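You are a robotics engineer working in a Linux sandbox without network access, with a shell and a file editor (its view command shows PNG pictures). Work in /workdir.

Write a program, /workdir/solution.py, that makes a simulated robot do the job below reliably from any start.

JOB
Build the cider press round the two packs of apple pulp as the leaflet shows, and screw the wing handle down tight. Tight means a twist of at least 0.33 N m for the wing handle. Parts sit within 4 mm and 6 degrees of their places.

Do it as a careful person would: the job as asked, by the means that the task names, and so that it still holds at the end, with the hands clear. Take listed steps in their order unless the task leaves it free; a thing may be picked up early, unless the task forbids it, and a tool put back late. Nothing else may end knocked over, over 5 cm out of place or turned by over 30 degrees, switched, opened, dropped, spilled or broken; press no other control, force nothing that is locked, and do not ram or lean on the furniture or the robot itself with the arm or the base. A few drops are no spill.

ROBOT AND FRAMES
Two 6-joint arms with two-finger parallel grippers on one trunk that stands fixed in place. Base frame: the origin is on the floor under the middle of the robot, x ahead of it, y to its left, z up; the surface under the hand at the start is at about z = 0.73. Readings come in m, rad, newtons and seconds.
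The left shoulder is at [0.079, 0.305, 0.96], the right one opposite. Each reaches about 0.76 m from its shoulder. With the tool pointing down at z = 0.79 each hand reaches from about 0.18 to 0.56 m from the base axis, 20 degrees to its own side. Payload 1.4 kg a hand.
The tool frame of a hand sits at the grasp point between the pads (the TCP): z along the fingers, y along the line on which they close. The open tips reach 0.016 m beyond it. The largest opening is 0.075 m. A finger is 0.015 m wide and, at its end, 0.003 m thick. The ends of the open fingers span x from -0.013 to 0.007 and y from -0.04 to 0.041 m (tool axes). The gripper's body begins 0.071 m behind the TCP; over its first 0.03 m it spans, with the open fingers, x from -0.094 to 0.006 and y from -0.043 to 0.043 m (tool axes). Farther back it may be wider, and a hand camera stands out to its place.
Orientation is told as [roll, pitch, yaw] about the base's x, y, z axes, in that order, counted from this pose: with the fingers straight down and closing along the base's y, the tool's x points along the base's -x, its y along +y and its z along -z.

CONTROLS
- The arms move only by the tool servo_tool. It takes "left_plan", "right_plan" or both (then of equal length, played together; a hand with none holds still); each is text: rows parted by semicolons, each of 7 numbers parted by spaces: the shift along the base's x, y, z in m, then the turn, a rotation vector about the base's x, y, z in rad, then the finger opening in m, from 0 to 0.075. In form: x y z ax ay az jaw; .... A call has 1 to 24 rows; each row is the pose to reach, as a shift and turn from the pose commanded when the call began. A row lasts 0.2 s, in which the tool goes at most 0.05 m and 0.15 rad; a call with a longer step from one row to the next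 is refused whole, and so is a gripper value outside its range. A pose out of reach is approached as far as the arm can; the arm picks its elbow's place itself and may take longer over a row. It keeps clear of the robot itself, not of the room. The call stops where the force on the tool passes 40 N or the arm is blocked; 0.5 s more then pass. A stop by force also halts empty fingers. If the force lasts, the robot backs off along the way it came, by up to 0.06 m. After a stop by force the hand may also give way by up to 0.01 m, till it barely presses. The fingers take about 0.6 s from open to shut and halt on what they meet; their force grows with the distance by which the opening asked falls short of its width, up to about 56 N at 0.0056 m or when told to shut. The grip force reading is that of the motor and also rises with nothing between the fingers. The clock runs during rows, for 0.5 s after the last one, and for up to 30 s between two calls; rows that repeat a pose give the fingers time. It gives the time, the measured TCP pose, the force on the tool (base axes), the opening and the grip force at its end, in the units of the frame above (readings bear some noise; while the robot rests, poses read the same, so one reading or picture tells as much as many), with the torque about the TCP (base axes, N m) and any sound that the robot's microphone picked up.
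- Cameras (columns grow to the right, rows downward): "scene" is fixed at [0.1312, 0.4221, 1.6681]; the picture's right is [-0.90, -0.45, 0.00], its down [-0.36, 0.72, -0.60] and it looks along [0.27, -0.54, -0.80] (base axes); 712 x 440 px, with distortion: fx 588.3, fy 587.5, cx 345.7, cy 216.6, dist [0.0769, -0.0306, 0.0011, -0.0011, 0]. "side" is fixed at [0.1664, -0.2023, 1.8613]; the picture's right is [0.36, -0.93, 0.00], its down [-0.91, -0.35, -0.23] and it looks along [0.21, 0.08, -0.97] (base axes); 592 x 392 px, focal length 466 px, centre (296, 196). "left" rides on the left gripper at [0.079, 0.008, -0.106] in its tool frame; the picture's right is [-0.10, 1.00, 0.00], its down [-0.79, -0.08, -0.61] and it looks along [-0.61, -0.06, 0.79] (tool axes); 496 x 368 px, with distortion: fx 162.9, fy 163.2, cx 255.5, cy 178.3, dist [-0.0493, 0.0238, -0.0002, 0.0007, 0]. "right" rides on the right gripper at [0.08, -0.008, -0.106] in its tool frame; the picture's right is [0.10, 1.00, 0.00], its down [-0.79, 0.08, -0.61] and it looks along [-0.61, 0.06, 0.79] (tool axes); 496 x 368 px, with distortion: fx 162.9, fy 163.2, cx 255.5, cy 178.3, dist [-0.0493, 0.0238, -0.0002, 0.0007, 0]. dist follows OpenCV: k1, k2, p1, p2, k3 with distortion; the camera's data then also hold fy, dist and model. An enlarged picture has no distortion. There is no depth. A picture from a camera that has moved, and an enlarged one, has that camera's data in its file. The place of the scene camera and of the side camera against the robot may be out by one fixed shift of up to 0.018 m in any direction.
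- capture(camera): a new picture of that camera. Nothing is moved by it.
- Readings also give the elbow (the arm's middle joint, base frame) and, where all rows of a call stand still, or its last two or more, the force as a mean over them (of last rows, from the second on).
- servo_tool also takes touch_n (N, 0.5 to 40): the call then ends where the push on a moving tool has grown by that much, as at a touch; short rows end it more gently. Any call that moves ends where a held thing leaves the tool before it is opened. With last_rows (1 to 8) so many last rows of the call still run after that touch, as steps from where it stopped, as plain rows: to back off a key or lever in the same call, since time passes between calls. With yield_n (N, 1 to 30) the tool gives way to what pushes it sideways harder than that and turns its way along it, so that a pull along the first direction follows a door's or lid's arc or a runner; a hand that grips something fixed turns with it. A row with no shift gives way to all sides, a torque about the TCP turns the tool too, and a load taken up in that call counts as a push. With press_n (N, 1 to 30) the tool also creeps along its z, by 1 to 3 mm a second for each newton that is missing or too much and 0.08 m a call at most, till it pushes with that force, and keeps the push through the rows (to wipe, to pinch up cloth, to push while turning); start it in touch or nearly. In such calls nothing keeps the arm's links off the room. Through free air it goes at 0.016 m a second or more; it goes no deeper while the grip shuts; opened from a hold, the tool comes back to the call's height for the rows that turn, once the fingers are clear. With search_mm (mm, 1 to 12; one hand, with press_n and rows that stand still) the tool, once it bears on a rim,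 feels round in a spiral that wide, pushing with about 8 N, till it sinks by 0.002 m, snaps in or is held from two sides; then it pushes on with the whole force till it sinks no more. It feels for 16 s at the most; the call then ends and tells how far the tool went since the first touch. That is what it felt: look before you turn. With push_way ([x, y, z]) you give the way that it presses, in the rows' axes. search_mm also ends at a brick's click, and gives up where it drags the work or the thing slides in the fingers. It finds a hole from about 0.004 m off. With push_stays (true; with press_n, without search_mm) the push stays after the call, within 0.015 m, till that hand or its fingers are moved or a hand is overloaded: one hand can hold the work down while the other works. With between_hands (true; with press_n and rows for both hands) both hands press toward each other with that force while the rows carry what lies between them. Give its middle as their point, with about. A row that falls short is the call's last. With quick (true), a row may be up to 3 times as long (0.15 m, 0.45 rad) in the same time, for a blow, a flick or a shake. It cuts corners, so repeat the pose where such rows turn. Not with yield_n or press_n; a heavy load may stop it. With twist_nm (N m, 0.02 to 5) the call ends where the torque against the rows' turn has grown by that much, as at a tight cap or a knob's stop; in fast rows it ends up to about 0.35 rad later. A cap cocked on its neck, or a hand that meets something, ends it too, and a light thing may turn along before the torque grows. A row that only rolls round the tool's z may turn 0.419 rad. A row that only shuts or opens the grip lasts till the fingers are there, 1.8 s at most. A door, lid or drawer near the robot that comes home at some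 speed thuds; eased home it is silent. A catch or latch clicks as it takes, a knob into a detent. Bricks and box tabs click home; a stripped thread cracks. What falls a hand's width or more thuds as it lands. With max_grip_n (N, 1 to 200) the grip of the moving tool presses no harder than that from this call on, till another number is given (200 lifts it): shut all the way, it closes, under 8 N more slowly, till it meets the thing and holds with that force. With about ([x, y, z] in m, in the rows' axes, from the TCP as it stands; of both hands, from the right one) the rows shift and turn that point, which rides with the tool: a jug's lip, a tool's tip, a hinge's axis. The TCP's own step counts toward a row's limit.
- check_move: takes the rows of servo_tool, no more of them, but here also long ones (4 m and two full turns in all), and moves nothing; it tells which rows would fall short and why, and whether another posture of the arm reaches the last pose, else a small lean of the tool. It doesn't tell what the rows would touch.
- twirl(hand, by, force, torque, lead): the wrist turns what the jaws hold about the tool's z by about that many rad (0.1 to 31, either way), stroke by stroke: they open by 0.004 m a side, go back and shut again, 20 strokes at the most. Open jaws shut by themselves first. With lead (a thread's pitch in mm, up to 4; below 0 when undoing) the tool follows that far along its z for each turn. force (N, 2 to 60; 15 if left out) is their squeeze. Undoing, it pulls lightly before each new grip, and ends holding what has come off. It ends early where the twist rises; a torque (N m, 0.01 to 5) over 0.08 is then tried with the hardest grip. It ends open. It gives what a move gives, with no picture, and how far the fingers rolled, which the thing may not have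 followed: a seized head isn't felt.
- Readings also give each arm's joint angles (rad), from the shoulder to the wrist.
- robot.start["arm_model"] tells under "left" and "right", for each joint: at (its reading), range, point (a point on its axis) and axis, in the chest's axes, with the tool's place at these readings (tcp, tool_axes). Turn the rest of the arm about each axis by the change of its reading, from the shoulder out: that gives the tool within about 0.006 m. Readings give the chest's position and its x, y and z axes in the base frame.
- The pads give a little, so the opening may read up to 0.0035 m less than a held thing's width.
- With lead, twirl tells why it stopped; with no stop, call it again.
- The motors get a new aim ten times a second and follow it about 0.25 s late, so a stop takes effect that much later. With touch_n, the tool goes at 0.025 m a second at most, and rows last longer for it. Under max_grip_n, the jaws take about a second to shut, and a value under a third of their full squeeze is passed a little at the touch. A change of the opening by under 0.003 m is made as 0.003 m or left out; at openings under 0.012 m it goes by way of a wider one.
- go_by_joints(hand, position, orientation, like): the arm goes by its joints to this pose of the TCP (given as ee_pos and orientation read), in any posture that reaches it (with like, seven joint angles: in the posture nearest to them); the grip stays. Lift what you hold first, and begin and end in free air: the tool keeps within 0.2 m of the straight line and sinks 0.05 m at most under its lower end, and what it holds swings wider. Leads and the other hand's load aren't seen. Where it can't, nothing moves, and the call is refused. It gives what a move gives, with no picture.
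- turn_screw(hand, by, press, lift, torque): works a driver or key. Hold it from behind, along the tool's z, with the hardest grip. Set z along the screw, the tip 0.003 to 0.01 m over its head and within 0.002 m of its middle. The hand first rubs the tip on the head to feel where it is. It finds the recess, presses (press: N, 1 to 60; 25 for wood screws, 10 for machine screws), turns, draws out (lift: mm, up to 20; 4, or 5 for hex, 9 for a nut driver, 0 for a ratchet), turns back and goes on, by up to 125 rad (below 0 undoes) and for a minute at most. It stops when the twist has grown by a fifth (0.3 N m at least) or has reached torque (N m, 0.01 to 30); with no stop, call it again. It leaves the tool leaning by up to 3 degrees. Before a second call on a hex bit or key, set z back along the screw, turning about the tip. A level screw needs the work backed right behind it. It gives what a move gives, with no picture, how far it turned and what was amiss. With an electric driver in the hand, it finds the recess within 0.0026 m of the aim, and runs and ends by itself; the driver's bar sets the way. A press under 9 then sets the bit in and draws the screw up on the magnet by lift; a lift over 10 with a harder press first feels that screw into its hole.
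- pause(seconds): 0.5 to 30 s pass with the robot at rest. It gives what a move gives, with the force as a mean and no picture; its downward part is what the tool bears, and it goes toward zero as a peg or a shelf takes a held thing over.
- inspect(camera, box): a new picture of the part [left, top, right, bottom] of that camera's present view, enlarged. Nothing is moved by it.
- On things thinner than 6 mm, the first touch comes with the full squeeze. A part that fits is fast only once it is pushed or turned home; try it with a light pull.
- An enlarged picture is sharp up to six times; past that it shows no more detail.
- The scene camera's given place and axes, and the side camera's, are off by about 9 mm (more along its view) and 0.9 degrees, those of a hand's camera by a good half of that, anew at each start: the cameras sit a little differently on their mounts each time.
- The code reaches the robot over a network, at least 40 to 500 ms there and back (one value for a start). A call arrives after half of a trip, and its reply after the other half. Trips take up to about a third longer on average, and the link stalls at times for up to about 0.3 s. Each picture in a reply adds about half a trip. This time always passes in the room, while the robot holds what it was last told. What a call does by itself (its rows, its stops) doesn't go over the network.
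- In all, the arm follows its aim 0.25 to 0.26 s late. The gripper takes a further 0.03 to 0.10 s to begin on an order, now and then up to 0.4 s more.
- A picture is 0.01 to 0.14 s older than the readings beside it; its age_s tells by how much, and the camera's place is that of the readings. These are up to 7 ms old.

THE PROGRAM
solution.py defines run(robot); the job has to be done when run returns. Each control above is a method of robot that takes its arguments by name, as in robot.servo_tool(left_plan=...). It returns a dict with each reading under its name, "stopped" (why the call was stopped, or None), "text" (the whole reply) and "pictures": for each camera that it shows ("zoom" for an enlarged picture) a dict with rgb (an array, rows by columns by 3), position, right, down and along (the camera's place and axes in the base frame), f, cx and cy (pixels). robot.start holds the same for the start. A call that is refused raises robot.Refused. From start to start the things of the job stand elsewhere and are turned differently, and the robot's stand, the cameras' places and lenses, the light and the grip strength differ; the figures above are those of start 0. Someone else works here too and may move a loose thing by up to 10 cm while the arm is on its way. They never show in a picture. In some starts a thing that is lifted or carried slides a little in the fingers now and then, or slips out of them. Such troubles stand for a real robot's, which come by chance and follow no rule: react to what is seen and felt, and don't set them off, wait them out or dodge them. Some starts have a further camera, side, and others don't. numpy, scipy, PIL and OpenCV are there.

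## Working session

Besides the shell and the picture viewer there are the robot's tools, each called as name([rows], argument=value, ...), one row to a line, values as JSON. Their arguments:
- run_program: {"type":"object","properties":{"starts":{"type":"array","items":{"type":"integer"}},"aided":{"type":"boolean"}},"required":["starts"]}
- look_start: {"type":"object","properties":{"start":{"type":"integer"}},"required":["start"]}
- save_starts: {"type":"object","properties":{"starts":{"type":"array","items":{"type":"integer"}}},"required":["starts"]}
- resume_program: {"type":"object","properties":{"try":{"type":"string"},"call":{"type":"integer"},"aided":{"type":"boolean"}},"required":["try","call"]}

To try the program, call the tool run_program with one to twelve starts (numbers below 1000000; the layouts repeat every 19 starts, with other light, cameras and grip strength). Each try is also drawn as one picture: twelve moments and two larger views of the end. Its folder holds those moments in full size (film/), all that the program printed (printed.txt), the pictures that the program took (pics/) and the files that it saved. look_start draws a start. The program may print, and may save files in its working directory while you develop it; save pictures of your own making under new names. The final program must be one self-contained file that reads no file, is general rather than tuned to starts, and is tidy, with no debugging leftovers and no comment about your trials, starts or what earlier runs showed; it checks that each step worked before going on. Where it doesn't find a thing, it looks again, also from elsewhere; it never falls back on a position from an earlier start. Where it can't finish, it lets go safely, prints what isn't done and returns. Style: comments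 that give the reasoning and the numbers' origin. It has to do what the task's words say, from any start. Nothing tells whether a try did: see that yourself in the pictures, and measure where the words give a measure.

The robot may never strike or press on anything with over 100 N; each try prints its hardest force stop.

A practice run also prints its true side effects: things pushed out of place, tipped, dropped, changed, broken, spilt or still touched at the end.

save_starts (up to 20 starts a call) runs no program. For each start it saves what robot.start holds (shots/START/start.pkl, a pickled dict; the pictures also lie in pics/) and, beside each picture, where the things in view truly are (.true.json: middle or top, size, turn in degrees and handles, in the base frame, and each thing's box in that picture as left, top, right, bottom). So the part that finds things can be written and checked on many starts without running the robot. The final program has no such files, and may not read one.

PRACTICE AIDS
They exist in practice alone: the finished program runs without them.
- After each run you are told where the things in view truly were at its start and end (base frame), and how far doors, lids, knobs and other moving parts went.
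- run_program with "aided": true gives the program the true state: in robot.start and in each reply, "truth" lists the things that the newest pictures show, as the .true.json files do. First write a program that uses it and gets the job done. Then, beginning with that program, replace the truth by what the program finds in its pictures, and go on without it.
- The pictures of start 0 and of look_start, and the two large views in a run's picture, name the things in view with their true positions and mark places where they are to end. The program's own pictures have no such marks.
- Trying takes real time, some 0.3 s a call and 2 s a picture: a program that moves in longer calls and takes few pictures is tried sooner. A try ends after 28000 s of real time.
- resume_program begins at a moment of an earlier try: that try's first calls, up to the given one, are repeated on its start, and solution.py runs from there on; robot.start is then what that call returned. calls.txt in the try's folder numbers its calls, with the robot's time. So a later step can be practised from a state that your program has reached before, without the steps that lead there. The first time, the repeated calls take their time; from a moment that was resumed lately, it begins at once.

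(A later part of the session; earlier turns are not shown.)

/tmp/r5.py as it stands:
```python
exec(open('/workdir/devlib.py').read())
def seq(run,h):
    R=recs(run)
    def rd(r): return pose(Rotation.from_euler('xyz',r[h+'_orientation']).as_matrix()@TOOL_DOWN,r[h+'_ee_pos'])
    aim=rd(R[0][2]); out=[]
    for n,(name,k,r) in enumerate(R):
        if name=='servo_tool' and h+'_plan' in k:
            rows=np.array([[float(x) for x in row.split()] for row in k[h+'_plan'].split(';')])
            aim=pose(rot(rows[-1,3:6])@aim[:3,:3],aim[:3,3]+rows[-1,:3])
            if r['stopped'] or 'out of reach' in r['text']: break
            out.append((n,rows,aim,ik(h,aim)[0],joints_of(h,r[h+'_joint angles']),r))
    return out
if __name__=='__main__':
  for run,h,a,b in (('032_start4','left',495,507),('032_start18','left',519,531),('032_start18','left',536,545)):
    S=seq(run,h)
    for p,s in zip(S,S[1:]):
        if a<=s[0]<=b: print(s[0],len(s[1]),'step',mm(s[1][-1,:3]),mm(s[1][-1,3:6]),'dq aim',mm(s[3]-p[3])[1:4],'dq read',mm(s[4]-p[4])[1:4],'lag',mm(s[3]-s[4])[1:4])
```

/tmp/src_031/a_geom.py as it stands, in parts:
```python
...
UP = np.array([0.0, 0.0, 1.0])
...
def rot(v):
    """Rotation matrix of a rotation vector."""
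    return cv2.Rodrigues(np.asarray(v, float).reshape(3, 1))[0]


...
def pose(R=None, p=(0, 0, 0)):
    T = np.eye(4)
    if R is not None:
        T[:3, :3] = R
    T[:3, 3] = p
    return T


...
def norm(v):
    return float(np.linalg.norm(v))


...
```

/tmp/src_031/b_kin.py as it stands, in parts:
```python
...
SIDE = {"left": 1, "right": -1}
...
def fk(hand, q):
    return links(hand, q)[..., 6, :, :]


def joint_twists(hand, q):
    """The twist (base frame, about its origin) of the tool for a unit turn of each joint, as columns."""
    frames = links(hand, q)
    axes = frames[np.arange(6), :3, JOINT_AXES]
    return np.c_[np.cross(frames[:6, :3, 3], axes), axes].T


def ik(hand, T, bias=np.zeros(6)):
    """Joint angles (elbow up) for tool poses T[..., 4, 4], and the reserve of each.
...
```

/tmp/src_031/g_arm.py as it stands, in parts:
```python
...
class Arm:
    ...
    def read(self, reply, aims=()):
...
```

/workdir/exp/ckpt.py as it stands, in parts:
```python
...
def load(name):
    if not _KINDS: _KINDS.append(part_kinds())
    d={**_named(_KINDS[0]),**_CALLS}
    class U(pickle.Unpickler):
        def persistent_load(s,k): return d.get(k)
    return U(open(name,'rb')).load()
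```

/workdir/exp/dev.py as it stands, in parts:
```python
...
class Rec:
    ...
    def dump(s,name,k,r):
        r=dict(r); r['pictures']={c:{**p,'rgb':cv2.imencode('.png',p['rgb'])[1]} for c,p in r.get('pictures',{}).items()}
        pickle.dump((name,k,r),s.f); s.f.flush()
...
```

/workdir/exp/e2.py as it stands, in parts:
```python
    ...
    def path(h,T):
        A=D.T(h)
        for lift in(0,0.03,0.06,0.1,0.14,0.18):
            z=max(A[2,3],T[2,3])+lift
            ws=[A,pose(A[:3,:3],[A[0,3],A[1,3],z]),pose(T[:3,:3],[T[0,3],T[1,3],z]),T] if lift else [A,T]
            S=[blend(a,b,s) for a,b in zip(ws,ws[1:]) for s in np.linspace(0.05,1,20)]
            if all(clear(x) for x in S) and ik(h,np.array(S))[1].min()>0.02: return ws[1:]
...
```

```bash
cd /workdir && cat > /tmp/r6.py <<'E'
__name__='x'
exec(open('/tmp/r5.py').read())
D=[]
for run in ['032_start0','032_start4','032_start7','032_start15','032_start17','032_start18','027_start20','027_start21','027_start28','027_start25','027_start32']:
    for h in SIDE:
        S=seq(run,h)
        if len(S)<60: continue
        L=np.array([s[3]-s[4] for s in S]); 
        for p,s in zip(S,S[1:]):
            rows=s[1]; F=np.array(s[5][h+'_wrist_force'])
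            if len(rows)<3 or np.abs(rows[-1]-rows[-2]).max()>0 or s[5][h+'_finger_gap']<0.003 or norm(F)>4: continue
            w=s[5][h+'_finger_gap']; held=s[5][h+'_grasp_force']>30
            if held and not (0.009<w<0.0115): continue
            if norm(rows[-1,:3])>0.06: continue
            m=np.median(L,0)
            D.append(np.r_[s[3]-p[3],p[3]-p[4]-m,s[3]-s[4]-m,len(rows),norm(rows[-1,:3])])
D=np.array(D); pickle.dump(D,open('/tmp/D.pkl','wb')); print(len(D))
for j in range(6):
    for lo,hi in ((0,.002),(.002,.005),(.005,.012),(.012,.03),(.03,1)):
        k=(np.abs(D[:,j])>=lo)&(np.abs(D[:,j])<hi)
        if k.sum()<15: continue
        A=np.c_[D[k,6+j],np.sign(D[k,j])*1e-3]; y=D[k,12+j]; c=np.linalg.lstsq(A,y,rcond=None)[0]
        print('J%d |dq| %2.0f-%3.0f n%4d  keep %.2f  fric %.1f  res %.1f  (sd %.1f, diff sd %.1f)'%(j,lo*1e3,hi*1e3,k.sum(),c[0],c[1],1e3*(y-A@c).std(),1e3*y.std(),1e3*(y-D[k,6+j]).std()))
E
python3 /tmp/r6.py
```

```text
1929
J0 |dq|  0-  2 n 966  keep 0.66  fric 0.2  res 1.2  (sd 1.8, diff sd 1.4)
J0 |dq|  2-  5 n 320  keep 0.57  fric 0.8  res 1.5  (sd 2.3, diff sd 1.8)
J0 |dq|  5- 12 n 197  keep 0.37  fric 1.6  res 1.8  (sd 3.0, diff sd 2.5)
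J0 |dq| 12- 30 n 173  keep 0.21  fric 1.9  res 1.9  (sd 2.8, diff sd 3.1)
J0 |dq| 30-1000 n 273  keep 0.16  fric 2.0  res 2.0  (sd 2.8, diff sd 3.4)
J1 |dq|  0-  2 n 347  keep 0.78  fric 0.5  res 2.1  (sd 5.3, diff sd 2.5)
J1 |dq|  2-  5 n 525  keep 0.63  fric 1.8  res 2.9  (sd 5.3, diff sd 3.8)
J1 |dq|  5- 12 n 305  keep 0.44  fric 3.1  res 4.0  (sd 6.6, diff sd 5.7)
J1 |dq| 12- 30 n 223  keep 0.29  fric 5.3  res 4.7  (sd 7.6, diff sd 8.2)
J1 |dq| 30-1000 n 529  keep 0.14  fric 6.0  res 4.6  (sd 7.7, diff sd 8.4)
J2 |dq|  0-  2 n 267  keep 0.63  fric 0.2  res 4.9  (sd 6.1, diff sd 5.3)
J2 |dq|  2-  5 n 352  keep 0.53  fric 1.0  res 4.5  (sd 5.7, diff sd 5.1)
J2 |dq|  5- 12 n 432  keep 0.59  fric 1.2  res 5.4  (sd 7.3, diff sd 6.0)
J2 |dq| 12- 30 n 258  keep 0.42  fric 2.7  res 6.2  (sd 8.1, diff sd 7.9)
J2 |dq| 30-1000 n 614  keep 0.33  fric 3.8  res 7.2  (sd 8.5, diff sd 9.7)
J3 |dq|  0-  2 n 232  keep 0.63  fric 0.8  res 5.0  (sd 6.8, diff sd 5.6)
J3 |dq|  2-  5 n 300  keep 0.61  fric 0.7  res 5.4  (sd 6.9, diff sd 6.0)
J3 |dq|  5- 12 n 505  keep 0.64  fric 1.6  res 5.8  (sd 8.7, diff sd 6.4)
J3 |dq| 12- 30 n 209  keep 0.59  fric 1.3  res 7.2  (sd 9.1, diff sd 7.9)
J3 |dq| 30-1000 n 673  keep 0.46  fric 3.0  res 7.2  (sd 8.6, diff sd 9.4)
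J4 |dq|  0-  2 n 837  keep 0.71  fric 0.6  res 2.2  (sd 3.8, diff sd 2.6)
J4 |dq|  2-  5 n 507  keep 0.56  fric 1.3  res 2.6  (sd 3.8, diff sd 3.2)
J4 |dq|  5- 12 n 297  keep 0.42  fric 2.6  res 3.2  (sd 4.8, diff sd 4.3)
J4 |dq| 12- 30 n 170  keep 0.29  fric 3.2  res 3.0  (sd 4.7, diff sd 4.9)
J4 |dq| 30-1000 n 118  keep 0.19  fric 3.1  res 3.9  (sd 5.1, diff sd 6.2)
J5 |dq|  0-  2 n 788  keep 0.65  fric 0.2  res 2.3  (sd 3.2, diff sd 2.6)
J5 |dq|  2-  5 n 384  keep 0.43  fric 1.2  res 2.6  (sd 3.5, diff sd 3.4)
J5 |dq|  5- 12 n 287  keep 0.31  fric 2.0  res 3.6  (sd 4.6, diff sd 4.6)
J5 |dq| 12- 30 n 204  keep 0.29  fric 2.0  res 3.9  (sd 4.7, diff sd 5.3)
J5 |dq| 30-1000 n 259  keep 0.22  fric 2.6  res 4.2  (sd 5.1, diff sd 6.3)
```

```bash
cd /workdir && cat > /tmp/r7.py <<'E'
__name__='x'
exec(open('/tmp/r5.py').read())
if not os.path.exists('/tmp/D2.pkl'):
  D=[]
  for run in ['032_start0','032_start4','032_start7','032_start15','032_start17','032_start18','027_start20','027_start21','027_start28','027_start25','027_start32','027_start24','027_start27','027_start30','027_start31']:
    for h in SIDE:
        S=seq(run,h)
        if len(S)<60: continue
        L=np.array([s[3]-s[4] for s in S]); m=np.median(L,0)
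        for p,s in zip(S,S[1:]):
            rows=s[1]; F=np.array(s[5][h+'_wrist_force'])
            if len(rows)<3 or np.abs(rows[-1]-rows[-2]).max()>0 or s[5][h+'_finger_gap']<0.003 or abs(F[2])>2.5: continue
            w=s[5][h+'_finger_gap']; held=s[5][h+'_grasp_force']>30
            if held and not (0.009<w<0.0115 or 0.0405<w<0.042): continue
            q=s[4]; J=joint_twists(h,q); foot=fk(h,q)[:3,3]-0.09*UP*held
            Jf=J[:3]+np.cross(J[3:].T,foot).T
            D.append(dict(dq=s[3]-p[3],l0=p[3]-p[4],l1=s[3]-s[4],m=m,J=Jf,step=rows[-1,:3],n=len(rows),held=held,last=ik(h,pose(rot(rows[-1,3:6]),None)@np.eye(4))[0]*0))
  pickle.dump(D,open('/tmp/D2.pkl','wb'))
D=pickle.load(open('/tmp/D2.pkl','rb'))
FR=np.array([2,5.5,3.3,2.5,3.1,2.4])*1e-3
def ev(sel,keep,fs,scale):
    E=[]
    for d in sel:
        sl=1-np.exp(-np.abs(d['dq'])/scale); pred=(1-(1-keep)*sl)*d['l0']+fs*FR*sl*np.sign(d['dq'])
        E.append(d['J']@(d['l1']-pred))
    E=np.array(E); return 'xy rms %.2f p90 %.2f z %.2f (mean %.2f)'%(1e3*np.sqrt((E[:,:2]**2).sum(1).mean()),1e3*np.percentile(np.linalg.norm(E[:,:2],axis=1),90),1e3*E[:,2].std(),1e3*E[:,2].mean())
for name,sel in (('lower',[d for d in D if d['held'] and norm(d['step'][:2])<0.002 and -0.02<d['step'][2]<-0.006 and d['n']>4]),('small',[d for d in D if norm(d['step'])<0.005 and d['n']==3]),('mid',[d for d in D if 0.015<norm(d['step'])<0.05 and not d['held']])):
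    print(name,len(sel))
    for keep,fs,scale in ((1,0,.01),(0.35,0,.01),(0.35,1,.01),(0.35,1,.005),(0.6,1,.01),(0.6,.7,.005),(0.1,1,.01),(0.1,1,.02)): print('  ',keep,fs,scale,ev(sel,keep,fs,scale))
E
python3 /tmp/r7.py
```

```text
lower 142
   1 0 0.01 xy rms 1.67 p90 2.49 z 2.33 (mean -2.91)
   0.35 0 0.01 xy rms 1.39 p90 1.97 z 1.69 (mean -2.09)
   0.35 1 0.01 xy rms 1.90 p90 2.95 z 1.63 (mean 0.21)
   0.35 1 0.005 xy rms 2.13 p90 3.15 z 1.54 (mean 0.81)
   0.6 1 0.01 xy rms 1.59 p90 2.48 z 1.75 (mean -0.10)
   0.6 0.7 0.005 xy rms 1.53 p90 2.38 z 1.66 (mean -0.38)
   0.1 1 0.01 xy rms 2.31 p90 3.36 z 1.66 (mean 0.52)
   0.1 1 0.02 xy rms 1.86 p90 2.79 z 1.74 (mean -0.36)
small 1619
   1 0 0.01 xy rms 1.25 p90 1.99 z 1.66 (mean 0.07)
   0.35 0 0.01 xy rms 1.30 p90 1.96 z 1.54 (mean 0.24)
   0.35 1 0.01 xy rms 1.27 p90 1.93 z 1.29 (mean 0.48)
   0.35 1 0.005 xy rms 1.45 p90 2.24 z 1.38 (mean 0.69)
   0.6 1 0.01 xy rms 1.19 p90 1.87 z 1.31 (mean 0.41)
   0.6 0.7 0.005 xy rms 1.22 p90 1.87 z 1.28 (mean 0.48)
   0.1 1 0.01 xy rms 1.42 p90 2.14 z 1.35 (mean 0.55)
   0.1 1 0.02 xy rms 1.25 p90 1.87 z 1.35 (mean 0.35)
mid 658
   1 0 0.01 xy rms 1.94 p90 3.13 z 3.24 (mean 0.62)
   0.35 0 0.01 xy rms 1.54 p90 2.27 z 2.69 (mean -0.03)
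   0.35 1 0.01 xy rms 1.29 p90 1.98 z 1.60 (mean 0.71)
   0.35 1 0.005 xy rms 1.27 p90 1.97 z 1.57 (mean 0.73)
   0.6 1 0.01 xy rms 1.44 p90 2.17 z 1.87 (mean 0.96)
   0.6 0.7 0.005 xy rms 1.39 p90 2.10 z 1.95 (mean 0.76)
   0.1 1 0.01 xy rms 1.25 p90 1.91 z 1.49 (mean 0.46)
   0.1 1 0.02 xy rms 1.30 p90 1.99 z 1.63 (mean 0.41)
```

```bash
cd /workdir && W=190 ./lg 032_start15 "PLAN|in hand|off \[|TROUBLE|SEATED|>>|BAD|WING" | awk '($1>=680)' | cut -c1-170; W=150 ./lg 032_start15 "wing push" | tail -20; W=150 ./lg 032_start4 "WING" | tail -12;  W=150 ./lg 032_start4 "wing push" | tail -32 | cut -c1-70 | paste - - 
```

```text
684 SEATED collar [-0.7 -0.3 -0.4] [0.51 0.92 0.13] t 1047.5
684 PLAN wing 0 right w17 z21: [ 0.23 -0.13] e69 o12 d0 c0.2 > [0.41 0.12] e0 o22 d0 c0.0 SEAT 13s
696 in hand [-0.2 -0.4 -1. ] [ 0.06  1.8  -0.05] 
696    off [-102.1  301.5 -174. ] [-59.93  79.75  70.12] F [-0.9 -1.1 -1.8] aim-read [1.1 5.2 5.6] gap 17.7 t 1080.6
700 in hand [-0.8 -0.4 -1.1] [ 0.56 -0.44  0.2 ] 
700    off [3.3 4.3 7.9] [ 2.92 -0.59  2.38] F [-0.7  0.5 -1. ] aim-read [ 1.2  1.2 21.6] gap 17.7 t 1091.7
704 TROUBLE something holds the right hand back held True gap 17.7 at [0.439 0.151 0.96 ] t 1097.2
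710 SEATED wing [ 0.  -0.2 -0. ] [  0.56   0.23 -57.29] t 1112.3
714 WING at [ -0.3   0.2 210.4] yaw 124 tilt 0.1 gap 11.7 pan [440.4 150.1] 1.3
714 WING round left [-21.49  20.  ]
734 WING cranked, stopped False expect yaw 12
738 WING at [ -0.4   0.2 203.2] yaw -1 tilt 0.2 gap 4.4 pan [440.3 150.1] 1.34
738 WING round left [-21.51  20.  ]
761 WING cranked, stopped True expect yaw 131
765 WING at [ -0.4   0.1 198.1] yaw 115 tilt 0.1 gap -0.7 pan [440.3 150.2] 1.33
765 WING push left [ 0.6  -0.24 -0.77] [-0.71  0.28 -0.64] point [-7.2 -3.2 14.4] dir [ 0.42 -0.91]
786 WING tight True
790 WING at [ -0.3   0.2 198. ] yaw 102 tilt 0.3 gap -0.8 pan [440.2 150.1] 1.32
767 wing push at 64 r 45.5 z 36.3 F [-0.  -0.4  0.6]
768 wing push at 66 r 46.4 z 31.3 F [-0.1  0.2  0.4]
769 wing push at 50 r 41.5 z 30.5 F [-0.5  1.3 -0.8]
770 wing push at 46 r 38.2 z 30.5 F [1.7 1.3 0.3]
771 wing push at 45 r 37.9 z 30.8 F [1.  3.  0.2]
772 wing push at 43 r 36.2 z 30.8 F [ 1.4  4.1 -0.4]
773 wing push at 42 r 35.7 z 30.9 F [ 0.5  5.2 -0.2]
774 wing push at 40 r 35.3 z 31.1 F [ 1.6  5.3 -0.4]
775 wing push at 38 r 35.0 z 31.1 F [ 0.2  7.9 -0.8]
776 wing push at 36 r 34.3 z 30.8 F [ 2.1  6.9 -0.2]
777 wing push at 35 r 34.2 z 31.0 F [2.7 7.9 1. ]
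778 wing push at 33 r 33.7 z 31.1 F [2.2 9.8 1.3]
779 wing push at 32 r 33.5 z 31.2 F [2.9 9.9 1. ]
780 wing push at 30 r 33.1 z 30.9 F [2.8 9.7 3.1]
781 wing push at 29 r 32.4 z 31.0 F [ 2.2 11.9  1.1]
782 wing push at 27 r 32.3 z 31.1 F [ 2.6 14.   0.4]
783 wing push at 25 r 32.1 z 31.1 F [ 1.1 14.7  0.1]
784 wing push at 30 r 34.7 z 30.7 F [0.3 2.1 1.4]
785 wing push at 38 r 38.0 z 29.0 F [ 1.  -1.5  0.7]
786 wing push at 37 r 38.5 z 65.0 F [-0.5  0.1 -1.8]
1108 WING round left [-29.5  44. ]
1127 WING cranked, stopped True expect yaw -94
1131 WING at [  0.   -0.  199.3] yaw -92 tilt 0.6 gap 0.5 pan [534.5  31.6] 7.07
1131 WING push right [ 0.53  0.37 -0.77] [-0.63 -0.44 -0.64] point [-7.2  3.2 14.4] dir [0.04 1.  ]
1145 WING tight False
1149 WING at [  0.3   0.  198.9] yaw -122 tilt 0.2 gap 0.0 pan [534.5  31.7] 7.07
1149 WING round left [-29.46  40.  ]
1165 WING cranked, stopped True expect yaw 130
1169 WING at [  0.   -0.2 198.3] yaw -70 tilt 0.2 gap -0.7 pan [534.5  31.7] 7.06
1169 WING push left [ 0.56 -0.32 -0.77] [-0.67  0.38 -0.64] point [-7.2 -3.2 14.4] dir [ 0.35 -0.94]
1189 WING tight True
1193 WING at [  0.2   0.  197.8] yaw -81 tilt 0.1 gap -1.2 pan [534.5  31.6] 7.04
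1154 wing push at -12 r 34.0 z 32.0 F [-2.6  0.8 -1.1]	1155 wing push at -36 r 34.3 z 31.2 F [-2.4  2.7  3. ]
1156 wing push at -54 r 34.3 z 31.6 F [2.7 3.7 3.4]	1157 wing push at -72 r 32.8 z 32.2 F [0.9 5.3 2.8]
1158 wing push at -86 r 30.8 z 32.0 F [0.9 4.8 2.5]	1159 wing push at -97 r 27.5 z 32.5 F [0.9 6.2 3.1]
1160 wing push at -108 r 26.9 z 32.4 F [0.2 5.4 3.5]	1161 wing push at -114 r 25.7 z 32.2 F [1.4 7.5 2.7]
1162 wing push at -116 r 24.6 z 31.4 F [0.5 6.6 2.1]	1163 wing push at -119 r 23.7 z 31.7 F [0.7 8.1 3. ]
1164 wing push at -100 r 29.1 z 30.4 F [ 0.  -0.6  1.1]	1165 wing push at -102 r 28.9 z 71.9 F [-0.9 -2.1 -0.8]
1170 wing push at 60 r 45.8 z 60.0 F [ 0.2 -3.   0.5]	1171 wing push at 61 r 47.3 z 30.0 F [ 1.  -2.3  0.7]
1172 wing push at 44 r 40.9 z 36.7 F [-0.3  2.8 -0.5]	1173 wing push at 42 r 38.8 z 34.2 F [ 0.2  3.3 -0.5]
1174 wing push at 41 r 37.4 z 31.5 F [0.  4.3 0.3]	1175 wing push at 39 r 35.2 z 31.4 F [0.4 5.2 1.6]
1176 wing push at 37 r 35.1 z 31.2 F [ 0.1  5.9 -0.4]	1177 wing push at 35 r 35.0 z 30.8 F [1.8 3.  2. ]
1178 wing push at 34 r 34.5 z 30.6 F [0.4 7.6 0.8]	1179 wing push at 31 r 34.4 z 29.8 F [2.6 5.4 2.9]
1180 wing push at 30 r 33.8 z 29.9 F [0.9 8.5 2.4]	1181 wing push at 28 r 33.3 z 30.3 F [ 0.6 11.4  1.4]
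1182 wing push at 26 r 32.7 z 30.2 F [ 1.  10.7  0.1]	1183 wing push at 24 r 32.3 z 30.1 F [ 2.7 10.4  2.8]
1184 wing push at 23 r 32.1 z 29.9 F [ 2.4 12.1  2.4]	1185 wing push at 21 r 31.5 z 30.1 F [ 1.6 14.2  3.1]
1186 wing push at 19 r 31.2 z 30.0 F [ 0.7 16.7  1.1]	1187 wing push at 28 r 34.8 z 30.2 F [1.1 2.3 0.6]
1188 wing push at 36 r 38.3 z 27.0 F [ 1.2 -1.8 -0.6]	1189 wing push at 36 r 37.8 z 68.5 F [-2.   2.2 -1.4]
```

```bash
cd /workdir && ls && wc -l src/* && cat mk.sh && cat src/g_arm.py
```

```text
__pycache__
devlib.py
exp
fake.py
lg
mk.sh
mont.py
pics
replay.py
resume.txt
runs
scenes
shots
solution.py
src
start0
tr.py
   120 src/a_geom.py
    80 src/b_kin.py
   207 src/c_shape.py
    88 src/d_view.py
   243 src/e_parts.py
   111 src/f_belief.py
   205 src/g_arm.py
   141 src/h_sight.py
   200 src/i_cell.py
   150 src/j_route.py
   316 src/k_find.py
   311 src/l_plan.py
    78 src/l_tip.py
   267 src/m_work.py
   162 src/n_wing.py
    32 src/z_job.py
  2711 total
#!/bin/bash
# mk.sh exp/eX.py : development build ; mk.sh final : the real thing
cd /workdir
if [ "$1" = final ]; then cat src/*.py > solution.py; else cat src/*.py exp/dev.py exp/wbase.py "$@" > solution.py; fi
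python3 -m py_compile solution.py
# ---------------------------------------------------------------------- arms
class Trouble(Exception):
    """A step did not go as planned."""


def room(bodies, obstacles, cap=0.012):
    """For each pose of the moving bodies, the least gap to the obstacles, up to `cap`."""
    boxes = np.array([apply(T, shape.corners) for shape, T in obstacles])
    lows, highs = boxes.min(1), boxes.max(1)
    gaps = np.full(len(bodies[0][1]), cap)
    for shape, poses in bodies:
        extra = MARGINS.get(shape, 0.0)
        box = apply(poses, shape.corners)
        near = ((box.min(1)[:, None] < highs + cap + extra) & (box.max(1)[:, None] > lows - cap - extra)).all(2)
        for k in np.nonzero(near.any(0))[0]:
            rows = np.nonzero(near[:, k] & (gaps > 0))[0]
            if len(rows):
                gaps[rows] = np.minimum(gaps[rows], clearance(shape, poses[rows], *obstacles[k], cap + extra) - extra)
    return gaps


class Arm:
    """One arm: where its tool truly is, and moves to true poses.

    The true joint angles are the read ones plus fixed offsets (the task gives 2
    to 6 degrees at the tool) plus a sag in proportion to the weight's lever about
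    each joint; the swivel, which no weight bears on, lags by its backlash instead.
    The whole arm also stands a little shifted and tilted. What is left
    is play, a twist of the tool that fades as it moves. The read angles in turn
    trail the aim as springs do, and by their friction.
    """

    PLAY = spread6(0.9, 0.17)
    GIVE = 1 / np.array([80, 80, 80, 11, 10, 10])    # rad per N m, from how far the joints trail under a known weight
    HAND_WEIGHT, HAND_CENTRE, BACKLASH = 9.0, np.array([-0.028, 0, -0.1]), 0.002

    def __init__(self, robot, belief, hand):
        self.robot, self.belief, self.hand = robot, belief, hand
        # Offsets, sags, play and stand; means and spreads are from fitting this model to pictures of the pan.
        self.errors = np.r_[np.zeros(6), self.BACKLASH, 0.03, 0.01, 0.05, 0.11, 0.1, np.zeros(12)]
        offsets, sags = [0.012, 0.015, 0.015, 0.065, 0.04, 0.04], [0.0006, 0.015, 0.025, 0.04, 0.04, 0.07]
        self.trim, self.swivel = np.zeros(6), 0.0
        self.slot = belief.enrol(self, np.r_[offsets, sags, self.PLAY, spread6(4, [0.3, 0.7, 0.05])])
        self.foot = pose(None, [SWIVEL_X, SIDE[hand] * SWIVEL_Y, SHOULDER_Z])
        self.reading = self.held = None
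        self.load = 0.0, np.zeros(3)    # the weight that the tool bears, and its centre
        self.read(robot.start)
        self.aim, self.jaw = self.reading, 0.075
        # At the start the TCP is only millimetres off its reading, so the shift all but cancels the offsets there.
        mix = np.eye(24)
        mix[18:21, :6] = -(adjoint(pose(None, -self.T[:3, 3])) @ joint_twists(hand, self.q))[:3]
        belief.cov[self.slot, self.slot] = mix @ belief.cov[self.slot, self.slot] @ mix.T

    def read(self, reply, aims=()):
        self.angles = joints_of(self.hand, reply[self.hand + "_joint angles"])
        turn = Rotation.from_euler("xyz", reply[self.hand + "_orientation"]).as_matrix()
        # The pose and the joint angles are read with separate noise, so their mean is better than either.
        reading = blend(pose(turn @ TOOL_DOWN, reply[self.hand + "_ee_pos"]), fk(self.hand, self.angles), 0.4)
        self.opening = reply[self.hand + "_finger_gap"]
        self.force, self.torque = (np.array(reply[self.hand + key]) for key in ("_wrist_force", "_wrist_torque"))
        if self.reading is not None:
            shift, turn = gap(self.reading, reading)
            keep = math.exp(-norm(shift) / 0.08 - norm(turn) / 0.4 - 0.06 * (norm(shift) > 0.00025))
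            play, cov = slice(self.slot.start + 12, self.slot.start + 18), self.belief.cov
            self.errors[12:18] *= keep
            cov[play] *= keep
            cov[:, play] *= keep
            cov[play, play] += np.diag(self.PLAY ** 2) * (1 - keep ** 2)
        self.reading = reading
        self.swing(ik(self.hand, np.array([*aims, reading]))[0][:, 0])
        self.levers = self.levers_at(self.angles)
        self.residue = inv(fk(self.hand, self.angles)) @ reading
        self.correct(0)

    def swing(self, angles):
        """Follow the swivel's outer side through the motor's angles; it only moves once the backlash is taken up."""
        for angle in [*angles[np.abs(angles - angles[-1]) > 0.015], angles[-1]]:
            self.swivel = np.clip(self.swivel, angle - self.BACKLASH, angle + self.BACKLASH)
        self.slack = (self.swivel - angles[-1]) / self.BACKLASH

    def torques(self, q, force, point, twist=np.zeros(3)):
        """The joint torques with which `point` (tool frame) exerts a force and a twist (base axes)."""
        return joint_twists(self.hand, q).T @ np.r_[force, np.cross(apply(fk(self.hand, q), point), force) + twist]

    def levers_at(self, q):
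        weight, centre = self.load
        levers = self.torques(q, -UP, self.HAND_CENTRE) + self.torques(q, -UP * weight / self.HAND_WEIGHT, centre)
        return np.r_[self.slack, levers[1:]]

    def correct(self, errors):
        self.errors = self.errors + errors
        self.q = self.angles + self.errors[:6] + self.errors[6:12] * self.levers
        self.stand = nudged(self.foot, self.errors[18:]) @ inv(self.foot)
        self.T = nudged(self.tool_at(self.q) @ self.residue, self.errors[12:18])

    def jacobian(self):
        J, twists = np.zeros((6, len(self.belief.cov))), adjoint(self.stand) @ joint_twists(self.hand, self.q)
        J[:, self.slot] = np.c_[twists, twists * self.levers, adjoint(self.T), adjoint(self.stand @ self.foot)]
        return J

    def tool_at(self, q):
        return self.stand @ fk(self.hand, q)

    def solve(self, T):
        """The true joint angles for true tool poses, and their reserve."""
        return ik(self.hand, inv(self.stand) @ T, self.q - self.angles)

    def bodies(self, q=None, opening=None, tool=None):
        """Shapes and poses of the fingers, palm, camera and limbs, now or at other joint angles."""
        frames = self.stand @ links(self.hand, self.q if q is None else q)
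        if tool is None:
            tool = self.T if q is None else frames[..., 6, :, :]
        return (hand_bodies(tool, self.opening if opening is None else opening)
                + [(shape, frames[..., joint, :, :]) for joint, shape in LIMBS])

    def room(self, q, opening, obstacles, cap, load=None):
        """For each posture, the least gap to the obstacles and to the arm's own root; `load` is a shape and its grip."""
        bodies = self.bodies(q, np.broadcast_to(opening, len(q)))
        carried = [(load[0], bodies[2][1] @ load[1])] if load else []
        gaps = room(bodies + carried, obstacles, cap)
        for shape, poses in bodies[:4] + carried:
            for own in ((SHOULDER, self.stand @ links(self.hand, q)[:, 0]), bodies[4]):
                gaps = np.minimum(gaps, clearance(shape, poses, *own, cap))
        return gaps

    def command(self, q):
        """The joint aims that, but for friction, hold the load at the true angles q."""
        read = q - self.errors[:6] - self.errors[6:12] * self.levers_at(q - (self.q - self.angles))
        return read + self.GIVE * self.torques(q, UP * self.load[0], self.load[1])

    def aim_for(self, T, force=np.zeros(3), point=np.zeros(3), twist=np.zeros(3)):
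        """The aim that has the tool at the true pose T, pushing with `force` at `point` and twisting."""
        q = self.solve(T)[0]
        return fk(self.hand, self.command(q) + self.trim + self.GIVE * self.torques(q, force, point, twist))

    def retrim(self):
        """In free air, put down to friction whatever the tool now trails its aim."""
        self.trim = np.clip(ik(self.hand, self.aim)[0] - self.command(self.solve(self.T)[0]), -0.025, 0.025)

    def run(self, aims):
        """Command a row for each of `aims`; returns why it stopped, or None."""
        for k in range(0, len(aims), 24):
            rows = [np.r_[np.concatenate(gap(self.aim, T)), self.jaw] for T in aims[k:k + 24]]
            plan = "; ".join(" ".join(f"{value:.5f}" for value in row) for row in rows)
            reply = self.robot.servo_tool(**{self.hand + "_plan": plan})
            self.read(reply, [] if reply["stopped"] else aims[k:k + 24])
            stopped = reply["stopped"] or ("out of reach" if f"{self.hand} hand out of reach" in reply["text"] else None)
            self.aim = self.reading if stopped else aims[k:k + 24][-1]
            if stopped:
                return stopped
        return None

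    def paced(self, aims, pace):
        """Rows from the present aim through `aims`, of at most `pace` m and 4 rad a metre of it, easing in and out."""
        aims = [self.aim, *aims]
        steps = [max(norm(d) / pace, norm(w) / min(0.14, 4 * pace + 0.02), 1e-6)
                 for d, w in map(gap, aims, aims[1:])]
        marks = np.r_[0, np.cumsum(steps)]
        n = math.ceil(marks[-1] + (1.0 if marks[-1] > 1 else 0))
        speed = np.ones(n)
        speed[[0, -1]] = 0.5 if n > 2 else 1
        rows = []
        for mark in np.cumsum(speed) / speed.sum() * marks[-1]:
            k = min(np.searchsorted(marks, mark) - 1, len(steps) - 1)
            rows.append(blend(aims[k], aims[k + 1], (mark - marks[k]) / steps[k]))
        return rows

    def move(self, aims, pace):
        # The wrist still creeps for some tenths of a second, which would spoil the next picture.
        stopped = self.run(self.paced(aims, pace) + [aims[-1]] * 2)
        if stopped:
            raise Trouble(f"the {self.hand} arm was stopped: {stopped}")

    def follow(self, path, haste):
        """Go through true joint angles in free air; the less the haste, the less it cuts corners."""
        self.trim = np.zeros(6)
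        self.move([fk(self.hand, self.command(q)) for q in path], haste * (0.03 if self.held else 0.042))

    def line(self, T, pace=0.015):
        """Go straight to the true pose T."""
        shift, turn = gap(self.T, T)
        n = 1 + int(norm(shift) / 0.03 + norm(turn) / 0.2)
        self.move([self.aim_for(blend(self.T, T, (k + 1) / n)) for k in range(n)], pace)

    def settle(self, T, within=0.0012, point=np.zeros(3), tries=4):
        """Go straight to T in free air, and on till `point` (tool frame) is `within` of its place."""
        for _ in range(tries):
            self.retrim()
            if norm(apply(self.T, point) - apply(T, point)) < within and norm(gap(self.T, T)[1]) < 8 * within:
                break
            self.line(T)
        if norm(apply(self.T, point) - apply(T, point)) > 0.005:
            raise Trouble(f"something holds the {self.hand} hand back")

    def fingers(self, opening):
        self.jaw = min(0.075, max(0.0, opening))
        self.run([self.aim] * 2)

    def release(self):
        """Count the hand as empty."""
        if self.held:
            self.held.attach(None)
        self.held, self.load = None, (0.0, np.zeros(3))
```

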